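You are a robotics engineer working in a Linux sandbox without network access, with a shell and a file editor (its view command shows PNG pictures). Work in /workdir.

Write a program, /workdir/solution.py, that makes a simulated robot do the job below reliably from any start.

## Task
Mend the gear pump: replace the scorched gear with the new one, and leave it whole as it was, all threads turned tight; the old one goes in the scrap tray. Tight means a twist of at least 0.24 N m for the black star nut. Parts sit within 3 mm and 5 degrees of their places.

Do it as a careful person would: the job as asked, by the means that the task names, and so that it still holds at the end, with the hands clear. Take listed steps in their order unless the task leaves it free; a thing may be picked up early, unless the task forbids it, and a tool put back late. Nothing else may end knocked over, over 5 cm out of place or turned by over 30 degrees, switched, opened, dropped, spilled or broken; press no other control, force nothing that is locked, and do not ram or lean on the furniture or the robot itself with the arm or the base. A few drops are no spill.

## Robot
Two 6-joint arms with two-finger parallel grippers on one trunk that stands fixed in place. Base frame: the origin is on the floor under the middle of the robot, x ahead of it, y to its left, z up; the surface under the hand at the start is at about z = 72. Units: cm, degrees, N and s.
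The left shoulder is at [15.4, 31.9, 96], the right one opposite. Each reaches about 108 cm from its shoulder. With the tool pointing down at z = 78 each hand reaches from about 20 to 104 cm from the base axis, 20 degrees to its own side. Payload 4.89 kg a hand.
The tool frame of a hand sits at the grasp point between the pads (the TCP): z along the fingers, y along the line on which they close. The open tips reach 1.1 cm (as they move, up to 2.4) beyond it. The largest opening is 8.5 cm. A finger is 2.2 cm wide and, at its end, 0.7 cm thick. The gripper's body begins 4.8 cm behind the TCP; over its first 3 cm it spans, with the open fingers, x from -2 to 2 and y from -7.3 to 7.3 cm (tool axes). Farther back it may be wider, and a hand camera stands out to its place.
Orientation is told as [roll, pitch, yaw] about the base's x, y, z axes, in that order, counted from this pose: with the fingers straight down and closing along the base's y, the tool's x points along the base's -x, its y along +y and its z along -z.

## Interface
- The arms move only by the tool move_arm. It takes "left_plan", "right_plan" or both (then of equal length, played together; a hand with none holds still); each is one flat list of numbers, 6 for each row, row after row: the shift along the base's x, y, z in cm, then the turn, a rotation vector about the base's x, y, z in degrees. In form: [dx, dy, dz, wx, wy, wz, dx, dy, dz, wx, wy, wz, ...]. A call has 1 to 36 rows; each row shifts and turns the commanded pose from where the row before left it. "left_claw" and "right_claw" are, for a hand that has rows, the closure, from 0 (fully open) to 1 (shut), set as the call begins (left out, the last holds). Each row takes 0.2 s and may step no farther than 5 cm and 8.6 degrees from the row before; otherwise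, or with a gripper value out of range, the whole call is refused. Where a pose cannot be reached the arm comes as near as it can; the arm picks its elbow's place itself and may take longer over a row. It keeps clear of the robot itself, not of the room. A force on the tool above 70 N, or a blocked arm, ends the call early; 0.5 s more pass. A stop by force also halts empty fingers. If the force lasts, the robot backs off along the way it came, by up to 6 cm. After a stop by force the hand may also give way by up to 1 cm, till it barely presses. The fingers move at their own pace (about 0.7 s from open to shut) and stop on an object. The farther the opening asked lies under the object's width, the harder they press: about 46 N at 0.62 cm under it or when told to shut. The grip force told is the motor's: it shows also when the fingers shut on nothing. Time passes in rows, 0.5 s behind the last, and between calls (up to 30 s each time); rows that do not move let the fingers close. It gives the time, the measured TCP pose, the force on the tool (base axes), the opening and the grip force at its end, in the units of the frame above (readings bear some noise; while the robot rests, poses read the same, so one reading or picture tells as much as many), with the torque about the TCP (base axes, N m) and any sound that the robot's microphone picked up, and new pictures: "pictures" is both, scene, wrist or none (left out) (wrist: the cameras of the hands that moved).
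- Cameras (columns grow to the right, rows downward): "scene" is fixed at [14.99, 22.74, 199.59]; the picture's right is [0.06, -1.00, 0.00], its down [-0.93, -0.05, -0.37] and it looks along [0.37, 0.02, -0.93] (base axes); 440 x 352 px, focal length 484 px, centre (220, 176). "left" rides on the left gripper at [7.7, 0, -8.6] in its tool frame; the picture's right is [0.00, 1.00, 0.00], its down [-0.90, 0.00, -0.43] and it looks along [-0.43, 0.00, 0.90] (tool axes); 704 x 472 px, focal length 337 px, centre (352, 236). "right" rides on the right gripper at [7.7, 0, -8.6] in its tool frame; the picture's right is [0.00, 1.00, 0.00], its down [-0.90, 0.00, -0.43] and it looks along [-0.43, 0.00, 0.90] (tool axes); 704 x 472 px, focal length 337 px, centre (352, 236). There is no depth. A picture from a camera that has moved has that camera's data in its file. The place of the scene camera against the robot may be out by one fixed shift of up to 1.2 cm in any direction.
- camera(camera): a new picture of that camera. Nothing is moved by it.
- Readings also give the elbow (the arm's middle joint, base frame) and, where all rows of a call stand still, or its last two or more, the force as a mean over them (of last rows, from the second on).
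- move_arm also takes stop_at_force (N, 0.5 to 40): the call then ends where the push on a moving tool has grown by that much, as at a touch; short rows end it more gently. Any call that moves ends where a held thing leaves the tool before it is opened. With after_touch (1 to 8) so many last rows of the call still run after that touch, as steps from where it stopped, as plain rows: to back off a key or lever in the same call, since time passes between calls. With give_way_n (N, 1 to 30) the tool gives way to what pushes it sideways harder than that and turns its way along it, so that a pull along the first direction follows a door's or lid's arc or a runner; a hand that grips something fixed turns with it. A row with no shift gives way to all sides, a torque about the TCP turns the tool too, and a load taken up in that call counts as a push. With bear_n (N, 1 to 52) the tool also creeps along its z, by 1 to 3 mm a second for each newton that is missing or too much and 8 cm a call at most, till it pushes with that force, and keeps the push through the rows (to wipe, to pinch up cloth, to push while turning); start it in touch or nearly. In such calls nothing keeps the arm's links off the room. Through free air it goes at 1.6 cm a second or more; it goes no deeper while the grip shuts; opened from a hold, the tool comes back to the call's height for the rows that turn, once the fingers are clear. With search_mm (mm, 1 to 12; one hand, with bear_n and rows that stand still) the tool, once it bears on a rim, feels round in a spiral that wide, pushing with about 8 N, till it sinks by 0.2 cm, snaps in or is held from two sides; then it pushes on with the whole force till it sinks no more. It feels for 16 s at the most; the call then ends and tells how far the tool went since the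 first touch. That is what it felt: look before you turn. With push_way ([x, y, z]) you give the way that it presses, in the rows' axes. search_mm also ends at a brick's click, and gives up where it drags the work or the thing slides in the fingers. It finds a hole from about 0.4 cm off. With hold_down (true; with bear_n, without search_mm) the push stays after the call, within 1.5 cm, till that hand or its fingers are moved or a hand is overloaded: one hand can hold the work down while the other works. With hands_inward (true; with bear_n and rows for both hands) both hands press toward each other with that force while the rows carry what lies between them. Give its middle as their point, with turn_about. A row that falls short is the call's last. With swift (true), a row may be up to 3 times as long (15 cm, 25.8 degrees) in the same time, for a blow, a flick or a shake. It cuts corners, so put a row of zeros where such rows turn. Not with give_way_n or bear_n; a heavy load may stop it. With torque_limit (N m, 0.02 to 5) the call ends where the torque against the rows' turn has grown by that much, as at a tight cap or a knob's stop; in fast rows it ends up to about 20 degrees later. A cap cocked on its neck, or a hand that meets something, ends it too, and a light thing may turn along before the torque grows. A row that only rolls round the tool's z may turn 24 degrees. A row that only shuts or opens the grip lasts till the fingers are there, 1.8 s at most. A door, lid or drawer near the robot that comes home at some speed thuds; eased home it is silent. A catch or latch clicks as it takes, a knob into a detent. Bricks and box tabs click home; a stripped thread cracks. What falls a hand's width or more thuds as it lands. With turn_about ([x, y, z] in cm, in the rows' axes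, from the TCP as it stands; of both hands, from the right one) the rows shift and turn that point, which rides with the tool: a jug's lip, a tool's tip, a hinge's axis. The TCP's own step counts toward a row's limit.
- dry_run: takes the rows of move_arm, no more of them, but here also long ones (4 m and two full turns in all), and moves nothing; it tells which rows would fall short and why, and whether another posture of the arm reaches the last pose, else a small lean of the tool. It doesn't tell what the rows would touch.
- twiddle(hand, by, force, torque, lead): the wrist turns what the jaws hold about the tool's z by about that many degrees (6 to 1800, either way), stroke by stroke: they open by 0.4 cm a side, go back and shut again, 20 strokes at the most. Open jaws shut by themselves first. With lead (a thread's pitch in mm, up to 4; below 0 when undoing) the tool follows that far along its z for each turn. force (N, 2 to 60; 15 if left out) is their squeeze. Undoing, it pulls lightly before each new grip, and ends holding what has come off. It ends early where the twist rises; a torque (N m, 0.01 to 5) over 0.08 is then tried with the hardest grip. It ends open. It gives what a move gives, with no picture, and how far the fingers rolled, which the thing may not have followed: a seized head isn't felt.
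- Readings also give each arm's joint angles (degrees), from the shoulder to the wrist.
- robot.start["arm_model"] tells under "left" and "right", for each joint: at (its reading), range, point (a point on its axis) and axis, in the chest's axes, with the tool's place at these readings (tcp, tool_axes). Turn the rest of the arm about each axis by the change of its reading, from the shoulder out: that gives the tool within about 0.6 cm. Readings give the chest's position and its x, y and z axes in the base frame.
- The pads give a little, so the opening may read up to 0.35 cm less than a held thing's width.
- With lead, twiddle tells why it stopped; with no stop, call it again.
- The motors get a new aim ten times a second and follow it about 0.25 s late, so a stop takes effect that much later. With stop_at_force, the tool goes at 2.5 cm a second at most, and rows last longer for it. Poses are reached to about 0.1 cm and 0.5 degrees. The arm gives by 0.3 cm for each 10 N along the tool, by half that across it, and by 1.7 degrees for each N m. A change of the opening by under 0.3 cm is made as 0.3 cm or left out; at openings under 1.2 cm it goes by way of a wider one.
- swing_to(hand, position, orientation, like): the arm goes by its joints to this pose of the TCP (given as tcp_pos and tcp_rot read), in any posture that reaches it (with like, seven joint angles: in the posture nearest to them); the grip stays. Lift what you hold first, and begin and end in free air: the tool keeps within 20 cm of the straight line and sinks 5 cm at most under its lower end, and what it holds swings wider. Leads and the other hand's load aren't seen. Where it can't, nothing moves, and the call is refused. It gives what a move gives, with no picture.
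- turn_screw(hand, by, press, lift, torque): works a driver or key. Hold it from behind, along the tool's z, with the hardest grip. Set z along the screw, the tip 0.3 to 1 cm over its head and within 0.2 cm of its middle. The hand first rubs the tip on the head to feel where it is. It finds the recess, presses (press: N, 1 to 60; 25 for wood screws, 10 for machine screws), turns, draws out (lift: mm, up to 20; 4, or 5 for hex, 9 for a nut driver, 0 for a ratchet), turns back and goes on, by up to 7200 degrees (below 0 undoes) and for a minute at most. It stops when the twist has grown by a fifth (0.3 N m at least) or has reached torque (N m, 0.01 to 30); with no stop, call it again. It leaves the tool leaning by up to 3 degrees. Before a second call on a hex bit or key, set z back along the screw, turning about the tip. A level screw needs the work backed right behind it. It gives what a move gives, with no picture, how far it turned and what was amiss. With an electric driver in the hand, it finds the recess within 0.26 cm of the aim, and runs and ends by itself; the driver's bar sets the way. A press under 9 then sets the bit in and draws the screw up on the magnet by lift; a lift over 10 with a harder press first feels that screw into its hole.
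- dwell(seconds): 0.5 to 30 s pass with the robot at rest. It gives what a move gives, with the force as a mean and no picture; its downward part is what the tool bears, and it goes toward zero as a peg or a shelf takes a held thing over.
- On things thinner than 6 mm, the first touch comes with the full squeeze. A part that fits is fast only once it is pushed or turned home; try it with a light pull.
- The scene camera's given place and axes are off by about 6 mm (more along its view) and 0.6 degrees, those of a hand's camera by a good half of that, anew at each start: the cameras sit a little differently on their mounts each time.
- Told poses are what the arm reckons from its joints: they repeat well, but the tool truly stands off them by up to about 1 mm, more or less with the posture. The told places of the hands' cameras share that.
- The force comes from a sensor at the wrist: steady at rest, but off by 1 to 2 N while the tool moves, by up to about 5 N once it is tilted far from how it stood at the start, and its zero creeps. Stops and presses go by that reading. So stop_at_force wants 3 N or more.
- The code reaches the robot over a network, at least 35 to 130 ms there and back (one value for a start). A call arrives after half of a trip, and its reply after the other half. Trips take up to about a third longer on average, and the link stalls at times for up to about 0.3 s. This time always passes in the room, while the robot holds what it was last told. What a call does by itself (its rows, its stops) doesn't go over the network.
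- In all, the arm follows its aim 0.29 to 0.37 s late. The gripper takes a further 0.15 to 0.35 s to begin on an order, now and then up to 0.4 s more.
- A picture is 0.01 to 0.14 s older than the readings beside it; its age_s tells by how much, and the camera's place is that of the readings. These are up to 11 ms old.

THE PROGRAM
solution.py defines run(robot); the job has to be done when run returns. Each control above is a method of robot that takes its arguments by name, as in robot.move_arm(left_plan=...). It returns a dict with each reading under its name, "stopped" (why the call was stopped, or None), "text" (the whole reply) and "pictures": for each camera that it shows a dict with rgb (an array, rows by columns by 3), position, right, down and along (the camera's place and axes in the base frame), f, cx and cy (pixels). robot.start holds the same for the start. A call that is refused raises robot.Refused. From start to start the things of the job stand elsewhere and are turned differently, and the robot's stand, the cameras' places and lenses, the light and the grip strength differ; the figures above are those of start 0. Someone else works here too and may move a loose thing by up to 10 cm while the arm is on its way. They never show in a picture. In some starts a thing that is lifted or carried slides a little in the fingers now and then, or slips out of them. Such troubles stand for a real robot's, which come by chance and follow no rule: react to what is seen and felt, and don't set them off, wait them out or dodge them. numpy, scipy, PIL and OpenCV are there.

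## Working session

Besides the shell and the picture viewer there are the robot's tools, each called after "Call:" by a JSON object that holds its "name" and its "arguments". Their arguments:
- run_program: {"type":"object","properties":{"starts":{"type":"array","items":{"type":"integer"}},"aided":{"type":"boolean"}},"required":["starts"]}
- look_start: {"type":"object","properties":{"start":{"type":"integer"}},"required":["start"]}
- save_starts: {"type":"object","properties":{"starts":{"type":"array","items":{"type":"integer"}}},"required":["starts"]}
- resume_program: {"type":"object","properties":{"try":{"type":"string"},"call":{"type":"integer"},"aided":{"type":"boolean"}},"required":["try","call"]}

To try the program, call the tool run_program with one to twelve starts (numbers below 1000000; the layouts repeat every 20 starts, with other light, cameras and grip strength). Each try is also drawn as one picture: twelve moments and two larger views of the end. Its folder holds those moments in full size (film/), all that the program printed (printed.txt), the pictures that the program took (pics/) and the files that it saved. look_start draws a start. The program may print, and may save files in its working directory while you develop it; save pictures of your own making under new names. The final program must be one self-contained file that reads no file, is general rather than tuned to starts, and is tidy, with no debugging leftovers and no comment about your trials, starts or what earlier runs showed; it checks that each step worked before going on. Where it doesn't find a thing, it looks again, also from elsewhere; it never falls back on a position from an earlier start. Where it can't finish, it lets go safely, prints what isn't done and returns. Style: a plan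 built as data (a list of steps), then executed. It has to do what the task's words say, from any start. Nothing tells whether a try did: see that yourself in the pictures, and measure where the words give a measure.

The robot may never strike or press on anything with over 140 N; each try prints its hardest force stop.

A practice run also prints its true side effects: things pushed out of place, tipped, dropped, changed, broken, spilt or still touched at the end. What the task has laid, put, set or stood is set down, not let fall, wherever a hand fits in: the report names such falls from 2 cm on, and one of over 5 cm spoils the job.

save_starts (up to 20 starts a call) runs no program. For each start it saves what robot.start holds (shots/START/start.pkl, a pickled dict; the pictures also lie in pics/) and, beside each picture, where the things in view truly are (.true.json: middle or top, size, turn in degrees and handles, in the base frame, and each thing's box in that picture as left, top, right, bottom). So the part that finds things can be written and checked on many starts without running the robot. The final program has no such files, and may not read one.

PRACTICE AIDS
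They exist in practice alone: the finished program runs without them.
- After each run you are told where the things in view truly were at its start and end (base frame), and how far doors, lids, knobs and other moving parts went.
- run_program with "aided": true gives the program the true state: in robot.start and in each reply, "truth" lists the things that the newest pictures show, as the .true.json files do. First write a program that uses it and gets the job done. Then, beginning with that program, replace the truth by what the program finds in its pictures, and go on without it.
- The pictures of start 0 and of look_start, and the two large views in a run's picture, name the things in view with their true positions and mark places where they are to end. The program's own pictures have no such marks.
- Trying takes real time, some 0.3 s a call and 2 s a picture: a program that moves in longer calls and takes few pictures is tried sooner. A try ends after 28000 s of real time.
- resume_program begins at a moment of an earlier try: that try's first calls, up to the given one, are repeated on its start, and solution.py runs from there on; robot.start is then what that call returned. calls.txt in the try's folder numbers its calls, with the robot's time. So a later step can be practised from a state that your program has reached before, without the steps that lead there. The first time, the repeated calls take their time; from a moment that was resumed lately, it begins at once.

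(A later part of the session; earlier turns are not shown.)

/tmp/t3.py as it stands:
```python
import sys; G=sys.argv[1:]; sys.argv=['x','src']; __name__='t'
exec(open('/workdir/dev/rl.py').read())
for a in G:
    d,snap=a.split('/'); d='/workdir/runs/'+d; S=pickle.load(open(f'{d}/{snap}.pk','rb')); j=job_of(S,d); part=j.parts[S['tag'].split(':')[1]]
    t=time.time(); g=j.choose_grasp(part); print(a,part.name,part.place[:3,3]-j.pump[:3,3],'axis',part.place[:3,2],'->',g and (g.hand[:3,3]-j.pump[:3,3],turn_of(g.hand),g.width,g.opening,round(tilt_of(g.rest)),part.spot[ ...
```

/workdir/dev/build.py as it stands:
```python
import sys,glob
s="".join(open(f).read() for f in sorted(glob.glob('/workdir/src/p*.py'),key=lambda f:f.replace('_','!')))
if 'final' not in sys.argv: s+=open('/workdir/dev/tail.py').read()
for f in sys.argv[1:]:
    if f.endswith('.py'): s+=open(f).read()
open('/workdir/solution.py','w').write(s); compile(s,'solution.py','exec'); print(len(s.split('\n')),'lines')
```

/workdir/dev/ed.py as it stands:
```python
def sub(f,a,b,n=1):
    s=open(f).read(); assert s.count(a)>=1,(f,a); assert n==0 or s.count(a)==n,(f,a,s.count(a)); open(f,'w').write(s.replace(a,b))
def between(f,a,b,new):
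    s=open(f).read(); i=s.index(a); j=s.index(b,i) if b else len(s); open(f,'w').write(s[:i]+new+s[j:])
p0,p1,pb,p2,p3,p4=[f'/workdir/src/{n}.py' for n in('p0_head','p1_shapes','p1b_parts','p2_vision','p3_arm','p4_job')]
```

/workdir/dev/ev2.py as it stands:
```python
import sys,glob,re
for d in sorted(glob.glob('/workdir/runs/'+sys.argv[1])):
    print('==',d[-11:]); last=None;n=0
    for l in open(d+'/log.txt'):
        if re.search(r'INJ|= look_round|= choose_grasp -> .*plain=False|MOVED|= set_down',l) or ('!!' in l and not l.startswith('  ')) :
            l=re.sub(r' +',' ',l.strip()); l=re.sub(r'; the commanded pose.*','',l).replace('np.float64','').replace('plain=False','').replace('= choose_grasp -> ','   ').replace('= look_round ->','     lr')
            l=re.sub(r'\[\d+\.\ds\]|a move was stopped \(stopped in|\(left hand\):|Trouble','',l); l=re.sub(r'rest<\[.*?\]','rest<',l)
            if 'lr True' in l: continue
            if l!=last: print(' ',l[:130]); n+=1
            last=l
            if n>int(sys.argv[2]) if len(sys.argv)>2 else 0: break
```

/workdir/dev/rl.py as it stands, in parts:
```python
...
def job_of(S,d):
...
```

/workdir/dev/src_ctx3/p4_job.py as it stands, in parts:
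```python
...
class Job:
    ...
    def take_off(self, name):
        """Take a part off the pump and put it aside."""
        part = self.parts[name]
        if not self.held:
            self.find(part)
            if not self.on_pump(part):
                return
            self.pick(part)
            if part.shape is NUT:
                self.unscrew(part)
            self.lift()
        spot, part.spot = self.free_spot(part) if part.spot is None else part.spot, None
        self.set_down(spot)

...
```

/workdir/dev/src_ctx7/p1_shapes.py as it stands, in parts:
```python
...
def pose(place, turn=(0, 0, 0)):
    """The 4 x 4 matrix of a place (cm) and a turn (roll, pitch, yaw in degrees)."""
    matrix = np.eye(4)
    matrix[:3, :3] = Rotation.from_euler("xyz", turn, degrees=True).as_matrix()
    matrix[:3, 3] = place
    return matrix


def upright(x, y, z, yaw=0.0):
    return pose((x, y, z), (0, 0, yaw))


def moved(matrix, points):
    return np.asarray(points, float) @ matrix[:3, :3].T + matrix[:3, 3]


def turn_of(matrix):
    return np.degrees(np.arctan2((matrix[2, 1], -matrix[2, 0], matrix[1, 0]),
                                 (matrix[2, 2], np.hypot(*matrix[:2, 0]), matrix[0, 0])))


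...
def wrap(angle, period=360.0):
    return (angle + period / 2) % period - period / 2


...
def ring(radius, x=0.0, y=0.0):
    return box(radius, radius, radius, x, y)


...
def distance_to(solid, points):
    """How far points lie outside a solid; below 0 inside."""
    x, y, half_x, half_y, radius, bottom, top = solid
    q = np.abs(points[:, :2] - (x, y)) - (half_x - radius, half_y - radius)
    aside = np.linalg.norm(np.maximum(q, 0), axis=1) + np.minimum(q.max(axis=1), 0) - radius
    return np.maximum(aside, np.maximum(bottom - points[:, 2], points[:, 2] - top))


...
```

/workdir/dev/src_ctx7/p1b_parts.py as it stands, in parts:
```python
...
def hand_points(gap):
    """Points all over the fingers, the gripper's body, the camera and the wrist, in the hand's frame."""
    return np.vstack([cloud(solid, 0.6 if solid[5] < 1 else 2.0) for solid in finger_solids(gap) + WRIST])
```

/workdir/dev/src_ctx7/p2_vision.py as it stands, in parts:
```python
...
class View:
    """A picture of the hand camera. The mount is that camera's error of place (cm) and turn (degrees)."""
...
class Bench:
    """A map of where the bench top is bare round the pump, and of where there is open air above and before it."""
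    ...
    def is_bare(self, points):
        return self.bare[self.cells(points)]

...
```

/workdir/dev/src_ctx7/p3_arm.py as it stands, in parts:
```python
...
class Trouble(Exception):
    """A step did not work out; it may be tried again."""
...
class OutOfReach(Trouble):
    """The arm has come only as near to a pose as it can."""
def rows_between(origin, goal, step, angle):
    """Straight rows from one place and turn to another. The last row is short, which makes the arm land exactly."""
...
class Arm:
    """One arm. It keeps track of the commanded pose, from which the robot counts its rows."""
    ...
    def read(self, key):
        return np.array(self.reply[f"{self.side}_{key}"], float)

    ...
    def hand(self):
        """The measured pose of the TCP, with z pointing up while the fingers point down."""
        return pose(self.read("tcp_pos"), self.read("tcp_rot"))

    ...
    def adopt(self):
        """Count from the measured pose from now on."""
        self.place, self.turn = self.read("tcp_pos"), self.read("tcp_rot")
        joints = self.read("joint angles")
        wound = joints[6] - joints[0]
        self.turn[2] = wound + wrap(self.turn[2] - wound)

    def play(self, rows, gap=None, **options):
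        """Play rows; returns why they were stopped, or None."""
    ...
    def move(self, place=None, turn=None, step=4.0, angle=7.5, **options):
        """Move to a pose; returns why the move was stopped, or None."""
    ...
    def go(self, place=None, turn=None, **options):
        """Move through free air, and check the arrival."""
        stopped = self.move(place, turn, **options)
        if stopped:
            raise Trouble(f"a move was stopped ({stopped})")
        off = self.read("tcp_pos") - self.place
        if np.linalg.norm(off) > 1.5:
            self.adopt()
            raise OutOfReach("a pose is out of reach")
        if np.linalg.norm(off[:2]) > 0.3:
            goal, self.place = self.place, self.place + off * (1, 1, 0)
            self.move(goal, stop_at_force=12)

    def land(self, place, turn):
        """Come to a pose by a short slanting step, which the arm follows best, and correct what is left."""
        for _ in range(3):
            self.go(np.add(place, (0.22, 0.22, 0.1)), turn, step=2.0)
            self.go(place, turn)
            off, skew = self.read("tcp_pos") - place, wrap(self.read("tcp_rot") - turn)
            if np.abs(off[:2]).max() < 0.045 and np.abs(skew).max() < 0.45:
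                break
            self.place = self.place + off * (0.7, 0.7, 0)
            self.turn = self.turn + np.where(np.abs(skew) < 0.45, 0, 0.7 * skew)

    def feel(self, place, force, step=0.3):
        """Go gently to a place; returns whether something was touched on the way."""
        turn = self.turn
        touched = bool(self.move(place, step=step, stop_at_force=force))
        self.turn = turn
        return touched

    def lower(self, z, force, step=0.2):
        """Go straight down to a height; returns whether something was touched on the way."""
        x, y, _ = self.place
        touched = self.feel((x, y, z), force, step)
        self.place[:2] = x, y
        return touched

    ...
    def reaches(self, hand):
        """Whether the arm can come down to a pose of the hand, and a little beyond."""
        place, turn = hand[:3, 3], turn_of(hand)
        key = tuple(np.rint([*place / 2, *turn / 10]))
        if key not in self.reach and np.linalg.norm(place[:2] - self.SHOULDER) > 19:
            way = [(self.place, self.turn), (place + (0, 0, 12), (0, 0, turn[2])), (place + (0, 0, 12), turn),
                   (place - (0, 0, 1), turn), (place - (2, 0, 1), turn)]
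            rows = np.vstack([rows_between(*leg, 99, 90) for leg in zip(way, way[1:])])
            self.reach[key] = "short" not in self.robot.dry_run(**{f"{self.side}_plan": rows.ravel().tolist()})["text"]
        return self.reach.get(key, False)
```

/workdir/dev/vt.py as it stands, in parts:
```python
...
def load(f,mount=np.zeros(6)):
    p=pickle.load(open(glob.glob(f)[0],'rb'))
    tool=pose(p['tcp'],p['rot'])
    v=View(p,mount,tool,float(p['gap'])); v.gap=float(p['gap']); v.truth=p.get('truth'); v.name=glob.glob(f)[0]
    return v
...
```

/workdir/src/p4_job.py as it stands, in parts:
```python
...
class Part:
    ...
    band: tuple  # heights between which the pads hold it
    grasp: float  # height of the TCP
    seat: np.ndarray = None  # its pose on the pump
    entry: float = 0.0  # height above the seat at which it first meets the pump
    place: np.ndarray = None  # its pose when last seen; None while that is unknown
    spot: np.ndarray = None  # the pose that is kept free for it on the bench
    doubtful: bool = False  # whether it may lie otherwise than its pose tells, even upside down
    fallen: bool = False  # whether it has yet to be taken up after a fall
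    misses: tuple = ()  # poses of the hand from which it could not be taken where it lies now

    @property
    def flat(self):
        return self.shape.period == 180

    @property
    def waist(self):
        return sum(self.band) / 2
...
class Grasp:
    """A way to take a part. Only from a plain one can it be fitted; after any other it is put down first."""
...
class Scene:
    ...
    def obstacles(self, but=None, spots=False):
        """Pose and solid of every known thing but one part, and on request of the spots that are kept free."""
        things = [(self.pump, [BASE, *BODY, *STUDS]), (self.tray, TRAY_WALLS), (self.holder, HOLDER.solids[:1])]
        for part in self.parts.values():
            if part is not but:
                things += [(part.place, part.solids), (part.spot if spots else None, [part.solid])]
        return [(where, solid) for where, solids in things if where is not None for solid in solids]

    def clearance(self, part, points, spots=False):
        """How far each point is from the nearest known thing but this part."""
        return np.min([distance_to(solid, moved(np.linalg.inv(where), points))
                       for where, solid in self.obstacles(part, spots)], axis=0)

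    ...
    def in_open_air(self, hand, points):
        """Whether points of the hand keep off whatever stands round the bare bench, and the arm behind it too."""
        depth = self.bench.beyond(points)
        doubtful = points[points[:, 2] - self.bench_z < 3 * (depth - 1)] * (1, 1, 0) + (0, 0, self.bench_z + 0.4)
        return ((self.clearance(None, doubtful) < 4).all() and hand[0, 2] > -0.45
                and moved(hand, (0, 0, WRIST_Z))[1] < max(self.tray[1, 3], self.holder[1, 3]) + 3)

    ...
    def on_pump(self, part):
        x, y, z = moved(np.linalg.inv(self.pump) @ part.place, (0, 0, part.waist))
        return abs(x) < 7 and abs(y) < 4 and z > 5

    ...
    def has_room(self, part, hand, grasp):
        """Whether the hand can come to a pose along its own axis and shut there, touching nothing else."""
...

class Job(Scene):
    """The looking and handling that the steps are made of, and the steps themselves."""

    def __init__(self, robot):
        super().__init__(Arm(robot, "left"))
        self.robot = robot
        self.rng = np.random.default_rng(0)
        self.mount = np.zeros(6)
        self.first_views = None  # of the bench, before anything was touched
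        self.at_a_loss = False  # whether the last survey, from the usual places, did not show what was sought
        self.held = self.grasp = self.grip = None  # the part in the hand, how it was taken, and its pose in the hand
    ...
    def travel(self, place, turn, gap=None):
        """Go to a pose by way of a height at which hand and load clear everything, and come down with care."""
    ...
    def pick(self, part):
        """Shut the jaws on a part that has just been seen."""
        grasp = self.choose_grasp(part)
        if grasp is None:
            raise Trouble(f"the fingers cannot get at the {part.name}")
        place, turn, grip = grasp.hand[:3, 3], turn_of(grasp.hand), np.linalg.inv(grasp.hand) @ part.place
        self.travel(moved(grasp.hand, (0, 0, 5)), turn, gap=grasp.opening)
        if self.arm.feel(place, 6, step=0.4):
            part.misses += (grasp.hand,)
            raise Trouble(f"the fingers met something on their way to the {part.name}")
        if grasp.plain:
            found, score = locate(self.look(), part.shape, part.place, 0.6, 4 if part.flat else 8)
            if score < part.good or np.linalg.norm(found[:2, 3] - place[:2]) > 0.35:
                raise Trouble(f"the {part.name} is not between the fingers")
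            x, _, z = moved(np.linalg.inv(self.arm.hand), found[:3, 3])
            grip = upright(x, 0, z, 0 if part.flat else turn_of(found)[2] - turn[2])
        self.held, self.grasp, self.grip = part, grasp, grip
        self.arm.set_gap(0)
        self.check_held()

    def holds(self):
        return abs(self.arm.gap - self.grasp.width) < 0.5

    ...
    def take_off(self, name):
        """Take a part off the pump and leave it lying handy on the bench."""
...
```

```bash
cd /workdir && grep -nE "^ *#[0-9]+ " runs/037_start61/log.txt | awk '{print}' | grep -nE "r\[ *-?[0-9.]+ +-7\.[4-9]" | head -2 | cut -c1-200; n=$(grep -nE "^ *#[0-9]+ .*r\[ *-?[0-9.]+ +-7\.[4-9]" runs/037_start61/log.txt | head -1 | cut -d: -f1);  sed -n "$((n-50)),$((n+3))p" runs/037_start61/log.txt | cut -c1-260 | grep -v "= locate\|= fit_free"
```

```text
175:480:  #305 t603  p[66.21  0.47 88.71] r[  0.7  -7.7 -60. ] F[ 0.4 -0.7 -0.2] Tz-0.01 g3.25/40.8 HELD [-0.41  0.03 -2.17] yaw 85.0 tilt 45
176:481:  #306 t608  p[63.5   8.4  88.73] r[ 0.6 -7.8 90. ] F[ 0.6  0.5 -0.1] Tz-0.01 g3.25/40.7 HELD [-0.4  -0.02 -2.2 ] yaw -125.0 tilt 45
    PIC v030 #248
    #250 t503  p[56.49  2.01 86.61] r[-0.1 -0.2 -0.1] F[ 0.2 -0.4  0.4] Tz-0.01 g8.53/0.0 
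    #251 t507 left_c=0.00 p[69.22 -6.22 86.55] r[  0.1  -0.2 114.8] F[ 0.  -0.5  0.3] Tz-0.01 g8.53/0.0 
    #252 t508 stop_a=12 left_c=0.00 p[69.23 -6.2  85.7 ] r[  0.1  -0.1 114.8] F[ 0.5  0.  -0.1] Tz-0.01 g8.53/0.0 
    PIC v031 #253
    #255 t509  p[69.22 -6.21 86.63] r[  0.1  -0.1 114.8] F[-0.2  0.3 -0.4] Tz-0.02 g8.53/0.1 
    #256 t517 left_c=0.00 p[67.23  4.41 86.59] r[  -0.1   -0.2 -124.8] F[-0.1  0.5  0.5] Tz0.0 g8.53/0.1 
    #257 t518 stop_a=12 left_c=0.00 p[67.19  4.41 85.69] r[  -0.1   -0.2 -124.7] F[ 0.3 -0.2  1. ] Tz-0.01 g8.53/0.1 
    PIC v032 #258
    > places_round( [65.5   1.97 73.4 ] (-5, -5) (5, 5) 30000)
    = places_round -> [30000] 
    > make_out( first nut (, , ) [45000] (<[65.5   1.97 71.9 ] [  0.   -0.  130.9]>))
    = make_out -> ((<[65.46  1.9  71.78] [ 0.1 -0.4 79.6]>, 0.65), (<[65.46  1.9  71.78] [ -0.4  -0.3 131. ]>, 0.65)) [7.5s]
   = look_round -> True [10.0s]
   > look_down_on( first nut)
    #259 t529  p[67.18  4.41 86.6 ] r[  -0.1   -0.2 -124.7] F[ 0.5  0.  -0.4] Tz-0.01 g8.53/0.0 
    #260 t533 left_c=0.46 p[65.4   1.88 86.57] r[ 0.1 -0.1  0.1] F[ 0.3  0.2 -0.1] Tz-0.01 g4.63/0.0 
    #261 t536 stop_a=12 left_c=0.46 p[65.45  1.86 81.11] r[ 0.1 -0.1  0. ] F[ 0.5  0.4 -0.2] Tz0.0 g4.63/0.1 
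    PIC v033 #262
   = look_down_on -> True 
 > find( first nut)
  > look_down_on( first nut)
   #263 t537 left_c=0.46 p[65.45  1.87 81.13] r[ 0.1 -0.1  0. ] F[ 0.4  0.6 -0.2] Tz-0.01 g4.63/0.0 
   PIC v034 #264
  = look_down_on -> True 
 > pick( first nut)
  SNAP s04 choose_grasp:first nut lastpic v034
  > choose_grasp( first nut)
  = choose_grasp -> G<[66.26  0.49 74.61] [  0.  45. -60.]> open5.05 plain=False rest<[0.   1.16 1.67] [ -90.    49.3 -180. ]> yaw90 [35.7s]
  #293 t576  p[65.45  1.85 86.91] r[ 0.1 -0.1  0. ] F[ 0.7 -0.3  0. ] Tz-0.01 g4.63/0.1 
  #294 t577  p[65.45  1.84 86.89] r[ 0.1 -0.1  0. ] F[ 1.  -0.8 -0.2] Tz-0.03 g4.63/0.1 
  #295 t580  p[67.99 -2.59 86.86] r[  0.1   0.2 -59.8] F[-0.4 -0.4 -0.1] Tz-0.01 g4.63/0.0 
  #296 t584  p[67.66 -2.28 86.8 ] r[  0.7  37.5 -59.6] F[1.  1.  0.2] Tz0.1 g4.63/0.1 
  #297 t585 stop_a=12 p[67.75 -2.33 86.82] r[  0.7  37.4 -59.6] F[0.9 0.6 0.2] Tz0.09 g4.63/0.1  left hand out of reach, approached as far as the arm can: row 1 (row 1: joint 3 at its end (1 is at the shoulder); short by 0.4 cm and 0.0 degrees)
  #298 t586 left_c=0.41 p[67.75 -2.33 86.81] r[  0.7  37.4 -59.6] F[ 1.   0.8 -0.1] Tz0.09 g5.04/0.0 
  #299 t587 stop_a=12 p[67.81 -2.4  86.71] r[  0.8  37.3 -59.7] F[ 1.   1.1 -0.2] Tz0.11 g5.04/0.0 
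  #300 t592 stop_a=12 left_c=0.41 p[67.98 -2.56 77.97] r[  0.7  37.4 -59.6] F[ 0.4  0.6 -0.7] Tz0.05 g5.04/0.0 
  #301 t595 stop_a=6 p[66.22  0.47 74.5 ] r[  0.7  37.4 -59.6] F[ 1.1  1.1 -0.1] Tz0.13 g5.04/0.1 
  #302 t596 left_c=1.00 p[66.27  0.52 74.54] r[  0.7  37.4 -59.7] F[ 1.3  1.3 -0.3] Tz0.16 g3.25/40.3 HELD [-0.49 -0.03 -2.19] yaw 94.0 tilt 0
 > lift()
  #303 t598 stop_a=20 p[66.25  0.54 76.43] r[  0.7  37.4 -59.7] F[ 1.4  0.8 -1.2] Tz0.12 g3.25/40.8 HELD [-0.41 -0.02 -2.24] yaw 94.0 tilt 0
 > set_down( <[63.5  11.13 73.57] [ -90.    49.3 -180. ]>)
  #304 t600  p[66.28  0.44 88.72] r[  0.7  37.4 -59.7] F[ 1.2  1.4 -1. ] Tz0.13 g3.25/40.7 HELD [-0.43 -0.05 -2.24] yaw 94.0 tilt 0
  #305 t603  p[66.21  0.47 88.71] r[  0.7  -7.7 -60. ] F[ 0.4 -0.7 -0.2] Tz-0.01 g3.25/40.8 HELD [-0.41  0.03 -2.17] yaw 85.0 tilt 45
  #306 t608  p[63.5   8.4  88.73] r[ 0.6 -7.8 90. ] F[ 0.6  0.5 -0.1] Tz-0.01 g3.25/40.7 HELD [-0.4  -0.02 -2.2 ] yaw -125.0 tilt 45
  #307 t611  p[63.51  8.38 88.75] r[  0.4 -52.7  90. ] F[ 0.8 -0.3 -0.2] Tz0.1 g3.25/40.5 HELD [-0.39 -0.01 -2.21] yaw -180.0 tilt 90
  #308 t612  p[63.52  8.39 88.74] r[  0.4 -52.6  90. ] F[ 1.3  0.  -0.1] Tz0.15 g3.25/40.7 HELD [-0.39  0.   -2.2 ] yaw -180.0 tilt 90
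```

```bash
cd /workdir && grep -nE "^ *(29[4-8])\b" runs/037_start61/calls.txt | cut -c1-700; grep -rh "out of reach" runs/0[23]*/log.txt | sed 's/.*left hand out/left hand out/' | cut -c1-170 | sed -E 's/[0-9]+\.[0-9]+/N/g; s/rows? [0-9, -]+/row /g' | sort | uniq -c | sort -rn | head
```

```text
294:294 577.2 s move_arm
295:295 579.8 s move_arm
296:296 583.7 s move_arm
297:297 584.6 s move_arm
298:298 586.1 s move_arm
      6 left hand out of reach, approached as far as the arm can: row (row : joint 3 at its end (1 is at the shoulder); short by N cm and N degrees)
      3   !! find Trouble('a pose is out of reach')
      2 left hand out of reach, approached as far as the arm can: row (row : the arm would meet the robot's body; short by N cm and N degrees)
      2  !! take_off Trouble('a pose is out of reach')
      2  !! put_on OutOfReach('a pose is out of reach')
      2    !! look_round Trouble('a pose is out of reach')
      1  !! put_on Trouble('a pose is out of reach')
      1  !! find Trouble('a pose is out of reach')
      1   !! set_down OutOfReach('a pose is out of reach')
      1   !! look_round Trouble('a pose is out of reach')
```

```bash
cd /workdir && cat > dev/probe1.py <<'E'

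def run(robot):
    arm=Arm(robot,"left")
    def show(tag): print(tag,arm.read("tcp_pos"),arm.read("tcp_rot"),arm.read("joint angles"),repr(arm.reply["stopped"]),[l for l in arm.reply["text"].split("\n") if not l.startswith(("left_","right_","chest","time_s"))])
    show("0"); p=arm.place.copy()
    arm.move(p,(0,45,-60),angle=3.0); show("1")
    arm.play([np.zeros(6)]*3); show("2")
    arm.play([(0,0,-2,0,0,0)]*3); show("3")
E
python dev/build.py final dev/probe1.py
```

```text
1643 lines
```

Call:
{"name": "resume_program", "arguments": {"try": "runs/037_start61", "call": 295, "aided": true}}

```text
start 61: the program ran to its end; ended at 587 s after 3 calls; force stops 0; side effects: none; picture: runs/038_start61/film.png
truly, at the start (base frame, cm): new gear middle [55.9, 0.5, 75.5], turned -50.0 degrees; bronze wear plate middle [49.5, 20.0, 78.6], turned -90.0 degrees; gear pump cover middle [49.5, 20.0, 80.3], turned -90.0 degrees; black star nut middle [49.5, 24.7, 82.3], turned -90.0 degrees; black star nut middle [49.5, 15.3, 82.3], turned -90.0 degrees; scrap top [60.0, 42.0, 72.4], turned -90.0 degrees; wooden gear holder middle [55.9, 0.5, 72.9], turned -50.0 degrees; scrap tray middle [60.0, 42.0, 73.5], turned -90.0 degrees; gear pump leaflet middle [78.2, 27.2, 85.3], turned -89.0 degrees; thin blue hose middle [59.9, -22.7, 72.4]; thin blue hose middle [49.2, -22.7, 72.4]
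truly, at the end (base frame, cm): new gear middle [55.9, 0.5, 75.5], turned -50.0 degrees; bronze wear plate middle [49.5, 20.0, 78.6], turned -90.0 degrees; gear pump cover middle [49.5, 20.0, 80.3], turned -90.0 degrees; black star nut middle [65.5, 1.9, 73.0], turned 92.0 degrees; black star nut middle [49.5, 15.3, 82.3], turned -90.0 degrees; scrap top [60.0, 42.0, 72.4], turned -90.0 degrees; wooden gear holder middle [55.9, 0.5, 72.9], turned -50.0 degrees; thin blue hose middle [59.9, -22.7, 72.4]; thin blue hose middle [49.2, -22.7, 72.4]; gear pump leaflet middle [78.2, 27.2, 85.3], turned -89.0 degrees; blue hose coupler middle [51.5, -33.2, 72.8], turned -146.0 degrees; thin blue hose middle [38.5, -22.7, 72.4]; blue hose coupler middle [46.9, -33.2, 72.8], turned -127.0 degrees; blue hose coupler middle [40.8, -33.2, 72.8], turned -146.0 degrees; blue hose coupler middle [36.2, -33.2, 72.8], turned -127.0 degrees
0 [68.   -2.59 86.85] [  0.1   0.2 -59.8] [ 25.7  43.6   0.   70.  113.5  90.2 -34.2] None ["left joints allow a turn about the tool's z of: [140.0, -210.0]"]
1 [67.69 -2.3  86.81] [  0.2  37.5 -60. ] [ 31.   78.5   0.    1.1  45.8 107.4 -23.8] None ["left joints allow a turn about the tool's z of: [150.0, -200.0]"]
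2 [67.67 -2.27 86.8 ] [  0.2  37.6 -60. ] [ 31.   78.5   0.    1.2  45.8 107.4 -23.8] None ["left joints allow a turn about the tool's z of: [150.0, -200.0]"]
3 [67.67 -2.24 80.83] [  0.2  37.7 -60. ] [ 31.   75.2   0.   16.7  58.  107.4 -23.7] None ["left joints allow a turn about the tool's z of: [150.0, -200.0]"]
```

```bash
cd /workdir && n=$(grep -n "MOVED scrap tray \[59.9" runs/037_start61/log.txt | cut -d: -f1); sed -n "$((n-42)),$((n+3))p" runs/037_start61/log.txt | cut -c1-240 | grep -v "= locate\|= fit_free"; grep -n "SNAP" runs/037_start61/log.txt | tail -9
```

```text
    #839 t1536 left_c=0.13 p[43.5  39.97 85.92] r[  0.3  -7.5 -90. ] F[ 0.3 -0.1  1. ] Tz-0.02 g7.49/0.1 
    #840 t1539 stop_a=12 left_c=0.13 p[43.49 39.94 80.53] r[  0.3  -7.5 -90.1] F[ 1.2 -0.8  0.3] Tz-0.04 g7.49/0.1 
    PIC v082 #841
   = look_down_on -> True 
 > find( cover)
  > look_down_on( cover)
   #842 t1540 left_c=0.13 p[43.49 39.95 80.54] r[  0.4  -7.5 -90.1] F[ 0.9 -1.1  0.3] Tz-0.04 g7.49/0.0 
   PIC v083 #843
  = look_down_on -> True 
 > pick( cover)
  SNAP s12 choose_grasp:cover lastpic v083
  > choose_grasp( cover)
  = choose_grasp -> G<[43.47 38.9  74.46] [  0.   45.  -90.4]> open7.0 plain=False rest<[-0.   -1.18  5.79] [ -0.1 -90.  -89.8]> yaw180 [9.6s]
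  #859 t1552  p[43.48 39.95 85.99] r[  0.4  -7.5 -90. ] F[ 0.7 -1.4  0.6] Tz-0.04 g7.49/0.1 
  #860 t1553  p[43.48 39.94 86.01] r[  0.4  -7.5 -90.1] F[ 0.6 -1.6  0.6] Tz-0.05 g7.49/0.1 
  #861 t1555  p[43.39 35.36 86.04] r[  0.4  -7.5 -90.1] F[0.8 0.  1.8] Tz-0.04 g7.49/0.1 
  #862 t1559  p[43.37 35.36 86.04] r[  0.4  37.4 -90.3] F[0.6 0.  0.4] Tz0.05 g7.49/0.1 
  #863 t1560 left_c=0.18 p[43.37 35.36 86.05] r[  0.4  37.4 -90.3] F[ 0.4 -0.2  0.2] Tz0.04 g6.97/0.1 
  #864 t1564 stop_a=12 left_c=0.18 p[43.42 35.39 78.04] r[  0.4  37.4 -90.3] F[1.6 0.9 1. ] Tz0.15 g6.97/0.0 
  #865 t1568 stop_a=6 p[43.42 38.93 74.47] r[  0.4  37.4 -90.3] F[ 1.1 -0.5  0.6] Tz0.09 g6.97/0.1 
  #866 t1570 left_c=1.00 p[43.41 38.93 74.47] r[  0.3  37.5 -90.3] F[0.9 0.4 0. ] Tz0.16 g5.2/41.1 HELD [-0.14 -0.02 -1.58] yaw -90.0 tilt 0
 > lift()
  #867 t1571 stop_a=20 p[43.44 38.84 76.5 ] r[  0.3  37.3 -90.3] F[ 0.8  0.7 -2.9] Tz0.06 g5.2/41.0 HELD [-0.2   0.05 -1.66] yaw -90.0 tilt 0
 > set_down( <[46.31 43.97 77.69] [  -0.1  -90.  -179.9]>)
  #868 t1573  p[43.42 38.91 90.56] r[  0.3  37.3 -90.3] F[ 1.5  0.2 -2.7] Tz0.13 g5.2/40.9 HELD [-0.16 -0.03 -1.58] yaw -90.0 tilt 0
  #869 t1576  p[43.43 38.92 90.58] r[  0.3  -7.4 -90.4] F[ 0.6 -0.4 -2.8] Tz-0.04 g5.2/40.6 HELD [-0.2  -0.04 -1.67] yaw -90.0 tilt 45
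  #870 t1581  p[46.43 41.67 90.55] r[ 0.4 -7.5 59.7] F[ 0.2 -0.6 -0.1] Tz0.0 g2.39/2.0 HELD [  6.75  -6.49 -18.24] yaw 83.0 tilt 180 heard: thud stopped in row 21 (left hand): the held thing left the tool; the commanded pose is now the meas
 !! set_down Trouble('a move was stopped (stopped in row 21 (left hand): the held thing left the tool; the commanded pose is now the measured one)')
 > recover()
  #871 t1582  p[46.43 41.67 90.56] r[ 0.4 -7.5 59.6] F[ 0.7 -0.6  0. ] Tz0.0 g0.0/30.4 HELD [  6.76  -6.47 -18.25] yaw 83.0 tilt 180
  #872 t1584 left_c=0.18 p[46.43 41.67 90.56] r[ 0.4 -7.5 59.6] F[ 0.5 -0.9 -0.1] Tz0.0 g7.05/0.0 
  #873 t1586  p[46.12 41.21 94.56] r[ 0.4 -7.5 59.6] F[0.9 0.4 0.8] Tz-0.02 g7.05/0.1 
  #874 t1587  p[46.18 41.25 95.89] r[ 0.4 -7.5 59.6] F[ 0.4  0.2 -0.2] Tz-0.03 g7.05/0.1 
 > find( cover)
  SNAP s13 search_for:cover lastpic v083
  > search_for( cover)
   > survey()
    #875 t1590 left_c=0.00 p[ 45.49  33.94 105.93] r[ 0.2 15.1  0. ] F[0.9 0.5 0.1] Tz-0.02 g8.53/0.1 
    #876 t1590 left_c=0.00 p[ 45.49  33.96 105.92] r[ 0.2 15.1  0.1] F[0.9 0.1 0. ] Tz-0.04 g8.53/0.0 
    PIC v084 #877
    MOVED scrap tray [59.9, 43.5, 73.5] [64.3, 43.6, 73.5]
    MOVED gear pump leaflet [78.2, 27.2, 85.3] [78.9, 27.0, 85.3]
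    > spot_by_colour(  TRAY (0, 14, 0.40) 2.00 4 [49.5  19.97 71.9 ] 40)
1174:  SNAP s12 choose_grasp:cover lastpic v083
1198:  SNAP s13 search_for:cover lastpic v083
1305:  SNAP s14 choose_grasp:cover lastpic v091
1333:  SNAP s15 choose_grasp:cover lastpic v094
1361:  SNAP s16 choose_grasp:cover lastpic v097
1389:  SNAP s17 choose_grasp:cover lastpic v100
1417:  SNAP s18 choose_grasp:cover lastpic v103
1445:  SNAP s19 choose_grasp:cover lastpic v106
1473:  SNAP s20 choose_grasp:cover lastpic v109
```

```bash
cd /workdir && cat > /tmp/e2.py <<'E'
exec(open('/workdir/dev/ed.py').read())
between(p3,'        off = self.read("tcp_pos") - self.place\n        if np.linalg.norm(off) > 1.5','    def land(','''        off, skew = self.read("tcp_pos") - self.place, wrap(self.read("tcp_rot") - self.turn)
        if np.linalg.norm(off) > 1.5 or np.abs(skew).max() > 15:
            self.adopt()
            raise OutOfReach("a pose is out of reach")
        if np.abs(skew).max() > 2:  # the arm has fallen short, and the robot counts on from where it is
            self.turn = self.turn + skew
        if np.linalg.norm(off * (1, 1, 0.7)) > 0.3:
            goal, self.place = self.place, self.place + off
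            self.move(goal, stop_at_force=12)

''')
sub(p3,'''            way = [(self.place, self.turn), (place + (0, 0, 12), (0, 0, turn[2])), (place + (0, 0, 12), turn),
                   (place - (0, 0, 1), turn), (place - (2, 0, 1), turn)]
''','''            above = moved(hand, (0, 0, 5)) + (0, 0, 9)
            way = [(self.place, self.turn), (above, (0, 0, turn[2])), (above, turn), (place + (0, 0, 14), turn),
                   (place - (0, 0, 1), turn), (place - (2, 0, 1), turn)]
''')
sub(p4,'''        place, turn, grip = grasp.hand[:3, 3], turn_of(grasp.hand), np.linalg.inv(grasp.hand) @ part.place
        self.travel(moved(grasp.hand, (0, 0, 5)), turn, gap=grasp.opening)
        if self.arm.feel(place, 6, step=0.4):
            part.misses += (grasp.hand,)
            raise Trouble(f"the fingers met something on their way to the {part.name}")
''','''        place, turn = grasp.hand[:3, 3], turn_of(grasp.hand)
        self.travel(moved(grasp.hand, (0, 0, 5)), turn, gap=grasp.opening)
        if self.arm.feel(place, 6, step=0.4):
            part.misses += (grasp.hand,)
            raise Trouble(f"the fingers met something on their way to the {part.name}")
        grip = np.linalg.inv(self.arm.hand) @ part.place
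''')
E
python /tmp/e2.py; python /tmp/t3.py 037_start61/s14
cat > dev/probe1.py <<'E'

def run(robot):
    arm=Arm(robot,"left"); p=arm.place.copy()
    for q in (p,p+(0,0,-2),p+(0,0,-4),p+(0,0,2)):
        rows=np.vstack([rows_between((p,arm.turn),(q,(0,45,-60)),99,90)])
        print([l for l in robot.dry_run(left_plan=rows.ravel().tolist())["text"].split("\n")])
    print(arm.reaches(pose((66.26,0.49,74.61),(0,45,-60))))
E
python dev/build.py final dev/probe1.py
```

```text
037_start61/s14 cover [ 7.  26.3  2.5] axis [ 0.  0. -1.] -> None 15s
1646 lines
```

Call:
{"name": "resume_program", "arguments": {"try": "runs/037_start61", "call": 295, "aided": true}}

```text
start 61: the program ran to its end; ended at 580 s after 5 calls; force stops 0; side effects: none; picture: runs/039_start61/film.png
truly, at the start (base frame, cm): new gear middle [55.9, 0.5, 75.5], turned -50.0 degrees; bronze wear plate middle [49.5, 20.0, 78.6], turned -90.0 degrees; gear pump cover middle [49.5, 20.0, 80.3], turned -90.0 degrees; black star nut middle [49.5, 24.7, 82.3], turned -90.0 degrees; black star nut middle [49.5, 15.3, 82.3], turned -90.0 degrees; scrap top [60.0, 42.0, 72.4], turned -90.0 degrees; wooden gear holder middle [55.9, 0.5, 72.9], turned -50.0 degrees; scrap tray middle [60.0, 42.0, 73.5], turned -90.0 degrees; gear pump leaflet middle [78.2, 27.2, 85.3], turned -89.0 degrees; thin blue hose middle [59.9, -22.7, 72.4]; thin blue hose middle [49.2, -22.7, 72.4]
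truly, at the end (base frame, cm): new gear middle [55.9, 0.5, 75.5], turned -50.0 degrees; bronze wear plate middle [49.5, 20.0, 78.6], turned -90.0 degrees; gear pump cover middle [49.5, 20.0, 80.3], turned -90.0 degrees; black star nut middle [65.5, 1.9, 73.0], turned 92.0 degrees; black star nut middle [49.5, 15.3, 82.3], turned -90.0 degrees; scrap top [60.0, 42.0, 72.4], turned -90.0 degrees; wooden gear holder middle [55.9, 0.5, 72.9], turned -50.0 degrees; thin blue hose middle [59.9, -22.7, 72.4]; thin blue hose middle [49.2, -22.7, 72.4]; gear pump leaflet middle [78.2, 27.2, 85.3], turned -89.0 degrees; blue hose coupler middle [51.5, -33.2, 72.8], turned -146.0 degrees; thin blue hose middle [38.5, -22.7, 72.4]; blue hose coupler middle [46.9, -33.2, 72.8], turned -127.0 degrees; blue hose coupler middle [40.8, -33.2, 72.8], turned -146.0 degrees; blue hose coupler middle [36.2, -33.2, 72.8], turned -127.0 degrees
['left hand would fall short: row 1, 2 (row 1: joint 3 at its end (1 is at the shoulder); short by 0.1 cm and 7.0 degrees; no clear posture reaches the last pose from here; it does with the tool turned by [-11.0, -24.0, -15.0] degrees about the base axes)']
['left hand would fall short: row 1, 2 (row 1: joint 3 at its end (1 is at the shoulder); short by 0.3 cm and 6.0 degrees; no clear posture reaches the last pose from here; it does with the tool turned by [-11.0, -24.0, -15.0] degrees about the base axes)']
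['left hand would fall short: row 1, 2 (row 1: joint 3 at its end (1 is at the shoulder); short by 0.5 cm and 6.0 degrees; no clear posture reaches the last pose from here; it does with the tool turned by [-11.0, -24.0, -15.0] degrees about the base axes)']
['left hand would fall short: row 1, 2 (row 1: joint 3 at its end (1 is at the shoulder); short by 0.4 cm and 7.0 degrees; no clear posture reaches the last pose from here; it does with the tool turned by [-11.0, -24.0, -15.0] degrees about the base axes)']
False
```

```bash
cd /workdir && cat > /tmp/e3.py <<'E'
exec(open('/workdir/dev/ed.py').read())
sub(p4,'''

class Job(Scene):''','''
    def ways_out(self, part):
        """Poses of the shut hand on top of a hemmed-in part, with shifts that draw it into the open; the best first."""
        rim, (x, y, _) = moved(part.place, part.frame.hull), moved(part.place, part.frame.middle)
        shifts = sorted(4 * np.c_[ring(1)[::3], np.zeros(18)], key=lambda shift: -sum(
            min(self.clearance(part, rim + share * shift).min(), 2) + self.bench.is_bare(rim + share * shift).mean()
            for share in (0.25, 0.5, 1)))
        for shift, yaw in product(shifts[:5], (0, -90, 90, -45, 45, -135, 135)):
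            hands = [pose((x, y, rim[:, 2].max() + 1.8) + share * shift, (0, 0, yaw)) for share in (0, 0.5, 1)]
            if all(self.has_room(part, hand, Grasp(hand, 0, 0)) and self.arm.reaches(hand) for hand in hands):
                yield hands[0], shift


class Job(Scene):''')
sub(p4,'''        if grasp is None:
            raise Trouble(f"the fingers cannot get at the {part.name}")
''','''        if grasp is None:
            self.drag(part)
            raise Trouble(f"the fingers could not get at the {part.name}")
''')
sub(p4,'''    def holds(self):''','''    def drag(self, part):
        """Draw a part on the bench away from its neighbours, with the shut finger tips pressed on it."""
        ways = [] if self.on_pump(part) else list(islice(self.ways_out(part), 12))
        if ways:
            hand, shift = ways[self.rng.integers(len(ways)) if part.dragged else 0]
            self.travel(hand[:3, 3] + (0, 0, 2), turn_of(hand), gap=0)
            part.doubtful, part.dragged, part.misses = True, True, ()
            if self.arm.lower(hand[2, 3] - 0.6, 4):
                self.arm.move(self.arm.place - (0, 0, 0.3))
                self.arm.feel(self.arm.place + shift, 20)
            self.arm.go(self.arm.place + (0, 0, 3), step=1.0)

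    def holds(self):''')
sub(p4,'''    misses: tuple = ()''','''    dragged: bool = False  # whether the best way to draw it into the open has been tried
    misses: tuple = ()''')
E
python /tmp/e3.py
cat > dev/res.py <<'E'

# ---- dev only: restore the Scene from a snapshot and go on with RES_PLAN
def _restore(job):
    d,snap=RES[job.robot.start.get("seed") or RES_KEY(job)].split('/'); d='/workdir/runs/'+d; S=_pk.load(open(f'{d}/{snap}.pk','rb'))
    for k in('pump','tray','holder','bench_z'): setattr(job,k,S[k])
    for k,(a,b,c) in S['parts'].items(): job.parts[k].place,job.parts[k].spot,job.parts[k].seat=a,b,c
    V=[]
    for k in range(7,S['first']+1):
        p=_pk.load(open(f"{d}/v{k:03d}.pkl",'rb')); V.append(View(p,p['mount'],pose(p['tcp'],p['rot']),float(p['gap']))); job.mount=p['mount']
    job.first_views=V; job.bench=Bench(job.pump[:3,3],V); _S['first']=S['first']
    part=job.parts[S['tag'].split(':')[1]]; part.fallen=part.doubtful=True; _S['name']=part.name
def _rescue(job): job.take_off(_S['name'])
PLAN=[("restore",_restore),("rescue",_rescue)]
E
sed -i 's/RES\[job.robot.start.get("seed") or RES_KEY(job)\]/RES/' dev/res.py
echo 'RES="037_start61/s14"' > dev/res_a.py; python dev/build.py dev/res.py dev/res_a.py; sed -n 1300,1310p runs/037_start61/log.txt | cut -c1-150;  sed -n 572,583p runs/035_start57/log.txt | cut -c1-150
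```

```text
1761 lines
    = locate_loose((, , ) LOOSE_COVER [45000] (<[56.51 46.24 74.36] [-178.7    1.1  -97.1]>) ) -> ((<[56.49 46.22 74.44] [-179.9    0.3  -97.3]>, 0.59
   = make_out -> ((<[56.49 46.22 74.44] [-179.9    0.3  -97.3]>, 0.59), (<[56.49 46.22 74.44] [-179.8    0.3  -97.3]>, 0.59), (<[62.15 44.38 75.73] [-
   = fit_freely((, , ) LOOSE_COVER <[56.49 46.23 72.24] [  0.1   0.3 -97.3]>) -> (<[56.5  46.23 72.24] [  0.2   0.2 -97.3]>, 0.44) 
  = look_round -> True [18.6s]
 > pick( cover)
  SNAP s14 choose_grasp:cover lastpic v091
  > choose_grasp( cover)
 !! pick Trouble('the fingers cannot get at the cover')
 > recover()
  #904 t1687  p[56.62 46.25 85.34] r[  -0.1   -0.2 -124.9] F[1.1 0.2 0.5] Tz-0.02 g8.53/0.1 
  #905 t1689  p[56.58 46.24 89.31] r[  -0.1   -0.2 -124.9] F[0.6 0.1 0.6] Tz-0.04 g8.53/0.0 
    = fit_freely((, , ) LOOSE_NUT <[55.84 21.41 74.64] [-137.8   -6.7  -37.9]>) -> (<[55.69 21.43 74.52] [-137.8   -8.6  -35.8]>, 0.20) 
    = fit_freely((, , ) LOOSE_NUT <[55.84 21.41 74.64] [-137.5    2.   -47.4]>) -> (<[55.84 21.41 74.64] [-138.6   10.4  -56.5]>, 0.44) 
   = look_round -> True [11.1s]
  > keep_spot( first nut)
  > pick( first nut)
   SNAP s05 choose_grasp:first nut lastpic v043
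   > choose_grasp( first nut)
  !! pick Trouble('the fingers cannot get at the first nut')
 !! take_off Trouble('the fingers cannot get at the first nut')
 > recover()
  #308 t596  p[61.65 29.44 85.83] r[   0.1   -0.1 -124.9] F[-0.2  0.1  0.4] Tz-0.02 g8.52/0.0 
  #309 t597  p[61.69 29.46 89.76] r[   0.1   -0.1 -124.9] F[-0.5  0.2  0. ] Tz-0.03 g8.52/0.1 
```

```bash
cd /workdir && cat > /tmp/e4.py <<'E'
exec(open('/workdir/dev/ed.py').read())
between(p4,'    def ways_out(','\nclass Job(Scene):','''    def way_out(self, part, headings):
        """A pose of the shut hand on top of a hemmed-in part, and the shift that best draws it into the open."""
        rim, (x, y, _) = moved(part.place, part.frame.hull), moved(part.place, part.frame.middle)

        def room(shift):
            stages = [rim + share * shift for share in (0.25, 0.5, 1)]
            return sum(min(self.clearance(part, points).min(), 2) + self.bench.is_bare(points).mean() for points in stages)

        shifts = sorted((moved(upright(0, 0, 0, heading), (4, 0, 0)) for heading in headings), key=room, reverse=True)
        for shift, yaw in product(shifts[:6], (0, -90, 90, -45, 45, -135, 135)):
            hands = [upright(*(x, y, rim[:, 2].max() + 2) + share * shift, yaw) for share in (0, 0.5, 1)]
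            if all(self.has_room(part, hand, Grasp(hand, 0, 0)) and self.arm.reaches(hand) for hand in hands):
                return hands[0], shift
        raise Trouble(f"the fingers cannot get at the {part.name}")

''')
between(p4,'    def drag(','    def holds(','''    def drag(self, part):
        """Draw a part on the bench away from its neighbours, with the shut finger tips pressed on it."""
        hand, shift = self.way_out(part, self.rng.uniform(0, 360, 20))
        self.travel(hand[:3, 3] + (0, 0, 2), turn_of(hand), gap=0)
        part.doubtful, part.misses = True, ()
        if self.arm.lower(hand[2, 3] - 0.8, 4):
            self.arm.move(self.arm.place - (0, 0, 0.3))
            self.arm.feel(self.arm.place + shift, 20)
        self.arm.go(self.arm.place + (0, 0, 3), step=1.0)

''')
sub(p4,'''    dragged: bool = False  # whether the best way to draw it into the open has been tried
''','')
sub(p4,'''            self.drag(part)
            raise Trouble(f"the fingers could not get at the {part.name}")''','''            if not self.on_pump(part):
                self.drag(part)
            raise Trouble(f"the {part.name} lay where the fingers had no room")''')
E
python /tmp/e4.py; python dev/build.py dev/res.py dev/res_a.py
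```

```text
1763 lines
```

Call:
{"name": "resume_program", "arguments": {"try": "runs/037_start61", "call": 906, "aided": true}}

```text
start 61: the program ran to its end; ended at 1843 s after 48 calls; force stops 0; side effects: none; picture: runs/040_start61/film.png
truly, at the start (base frame, cm): new gear middle [55.9, 0.5, 75.5], turned -50.0 degrees; bronze wear plate middle [49.5, 20.0, 78.6], turned -90.0 degrees; gear pump cover middle [49.5, 20.0, 80.3], turned -90.0 degrees; black star nut middle [49.5, 24.7, 82.3], turned -90.0 degrees; black star nut middle [49.5, 15.3, 82.3], turned -90.0 degrees; scrap top [60.0, 42.0, 72.4], turned -90.0 degrees; wooden gear holder middle [55.9, 0.5, 72.9], turned -50.0 degrees; scrap tray middle [60.0, 42.0, 73.5], turned -90.0 degrees; gear pump leaflet middle [78.2, 27.2, 85.3], turned -89.0 degrees; thin blue hose middle [59.9, -22.7, 72.4]; thin blue hose middle [49.2, -22.7, 72.4]
truly, at the end (base frame, cm): steel drive gear middle [49.5, 21.7, 78.3], turned -90.0 degrees; new gear middle [55.9, 0.5, 75.5], turned -50.0 degrees; bronze wear plate middle [49.4, 20.1, 78.6], turned -90.0 degrees; gear pump cover middle [42.4, 45.2, 73.3], turned 133.0 degrees; black star nut middle [63.7, 9.4, 73.0], turned 21.0 degrees; black star nut middle [59.6, 13.7, 73.3], turned -50.0 degrees; scorched gear middle [49.5, 18.4, 78.3], turned -72.0 degrees; scrap top [59.9, 43.5, 72.4], turned -93.0 degrees; scrap tray middle [59.9, 43.5, 73.5], turned -93.0 degrees; gear pump leaflet middle [78.2, 27.2, 85.3], turned -89.0 degrees; blue hose coupler middle [36.2, -33.2, 72.8], turned -127.0 degrees
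The pump is mended.
```

```bash
cd /workdir && python dev/ev2.py '040_start61' 10; echo 'RES="035_start57/s05"' > dev/res_a.py; python dev/build.py dev/res.py dev/res_a.py
```

```text
== 040_start61
       lr False 
1763 lines
```

Call:
{"name": "resume_program", "arguments": {"try": "runs/035_start57", "call": 309, "aided": true}}

```text
start 57: the program ran to its end; ended at 1088 s after 145 calls; force stops 0; side effects: none; picture: runs/041_start57/film.png
truly, at the start (base frame, cm): new gear middle [61.2, 20.2, 75.5], turned -107.0 degrees; bronze wear plate middle [49.5, 25.0, 78.6], turned -90.0 degrees; gear pump cover middle [49.5, 25.0, 80.3], turned -90.0 degrees; black star nut middle [49.5, 29.7, 82.3], turned -90.0 degrees; black star nut middle [49.5, 20.3, 82.3], turned -90.0 degrees; scrap top [60.0, 47.0, 72.4], turned -90.0 degrees; scrap tray middle [60.0, 47.0, 73.5], turned -90.0 degrees; wooden gear holder middle [61.2, 20.2, 72.9], turned -107.0 degrees; thin blue hose middle [49.2, -17.7, 72.4]; thin blue hose middle [38.5, -17.7, 72.4]; gear pump leaflet middle [78.9, 18.9, 85.3], turned -92.0 degrees; thin blue hose middle [59.9, -17.7, 72.4]
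truly, at the end (base frame, cm): new gear middle [61.4, 20.1, 75.5], turned -107.0 degrees; bronze wear plate middle [49.5, 25.0, 78.6], turned -90.0 degrees; gear pump cover middle [49.5, 25.0, 80.3], turned -90.0 degrees; black star nut middle [56.7, 22.3, 73.3], turned 151.0 degrees; black star nut middle [49.5, 20.3, 82.3], turned -90.0 degrees; wooden gear holder middle [61.4, 20.1, 72.9], turned -108.0 degrees; gear pump leaflet middle [78.9, 18.9, 85.3], turned -92.0 degrees; scrap tray middle [60.0, 47.0, 73.5], turned -90.0 degrees
Trouble with the step to rescue: the fingers cannot get at the first nut.
Trouble with the step to rescue: the fingers cannot get at the first nut.
Trouble with the step to rescue: the fingers cannot get at the first nut.
Trouble with the step to rescue: the fingers cannot get at the first nut.
Trouble with the step to rescue: the fingers cannot get at the first nut.
Trouble with the step to rescue: the fingers cannot get at the first nut.
Trouble with the step to rescue: the fingers cannot get at the first nut.
Trouble with the step to rescue: the fingers cannot get at the first nut.
Not done: rescue.
```

```bash
cd /workdir && cat > /tmp/t6.py <<'E'
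import sys; G=sys.argv[1:]; sys.argv=['x','src']; __name__='t'
exec(open('/workdir/dev/rl.py').read())
d,snap=G[0].split('/'); d='/workdir/runs/'+d; S=pickle.load(open(f'{d}/{snap}.pk','rb')); j=job_of(S,d); part=j.parts[S['tag'].split(':')[1]]; self=j
rim, (x, y, _) = moved(part.place, part.frame.hull), moved(part.place, part.frame.middle)
print(x-j.pump[0,3],y-j.pump[1,3],rim[:,2].max()-j.bench_z)
for h in range(0,360,20):
    shift=moved(upright(0,0,0,h),(4,0,0)); st=[rim + share * shift for share in (0.25, 0.5, 1)]
    r=[]
    for yaw in (0,-90,90,-45,45,-135,135):
        hands = [upright(*(x, y, rim[:, 2].max() + 2) + share * shift, yaw) for share in (0, 0.5, 1)]
        r.append(''.join('+' if self.has_room(part,a,Grasp(a,0,0)) else '.' for a in hands))
    print(h,np.array([min(self.clearance(part,p).min(),2) for p in st]),np.array([self.bench.is_bare(p).mean() for p in st]),*r)
for yaw in (0,-90,90,-45,45,-135,135):
    a=upright(x,y,rim[:,2].max()+2,yaw); pts=moved(a,hand_points(0)); c=[distance_to(s,moved(np.linalg.inv(w),pts)).min() for w,s in j.obstacles(part)]; k=np.argmin(c)
    w,s=j.obstacles(part)[k]; print(yaw,k,round(min(c),2),hand_points(0)[np.argmin(distance_to(s,moved(np.linalg.inv(w),pts)))],j.in_open_air(a,pts))
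E
python /tmp/t6.py 035_start57/s05
```

```text
7.158715563518314 -2.7264296107005315 2.9206057783060686
0 [-0.5 -0.5 -0.8] [0.5 0.2 0. ] ... ... ... .+. ... ... .+.
20 [-0.5 -0.5 -0.8] [0.5 0.3 0. ] ... ..+ ..+ ..+ ... ... ..+
40 [-0.3 -0.5 -0.4] [0.7 0.5 0.2] ... ... ... ..+ ... ..+ ..+
60 [ 0.1 -0.2  0.2] [0.7 0.8 0.6] ..+ ... ... ... ... ... ...
80 [0.4 0.5 1.2] [0.8 1.  1. ] ..+ ... ... ... ... ... ...
100 [0.5 0.5 0.5] [0.8 0.8 0.5] ..+ ... ... ... ... ... ...
120 [ 0.5  0.3 -0.3] [0.6 0.5 0.1] ... ... ... ... ... ... ...
140 [ 0.5 -0.2 -0.3] [0.5 0.4 0. ] ... ... ... ... ... ... ...
160 [ 0.4 -0.3 -0.5] [0.4 0.1 0. ] ... ... ... ... ... ... ...
180 [ 0.3 -0.3 -0.5] [0.3 0.  0. ] ... ... ... ... ... ... ...
200 [ 0.4 -0.3 -0.4] [0.2 0.  0. ] ... ... ... ... ... ... ...
220 [ 0.5 -0.2 -0.3] [0.2 0.  0. ] ... ... ... ... ... ... ...
240 [ 0.5  0.3 -0.3] [0.2 0.  0.2] ... ... ... ... ... ... ..+
260 [ 0.1 -0.   0.2] [0.3 0.  0.5] ... ... ... ... ... ... ..+
280 [-0.2 -0.5 -0.5] [0.3 0.  0.3] ... ... ... .+. ... ... .++
300 [-0.5 -0.5 -0.8] [0.3 0.  0.1] ... ... ... .+. ... ... .+.
320 [-0.5 -0.5 -0.8] [0.3 0.  0. ] ... ... ... ... ... ... ...
340 [-0.5 -0.6 -0.8] [0.3 0.1 0. ] ... ... ... ... ... ... ...
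0 14 -0.88 [-6.9 -1.5  5.5] True
-90 13 -1.1 [-2.1 -7.7  3.2] True
90 13 -1.1 [-0.7  5.9  3.2] True
-45 13 -0.42 [-2.1 -5.8  3.2] True
45 13 -1.1 [-2.1  7.7  3.2] True
-135 13 -1.1 [ 0.7 -7.7  3.2] True
135 13 -0.42 [2.1 5.9 3.2] True
```

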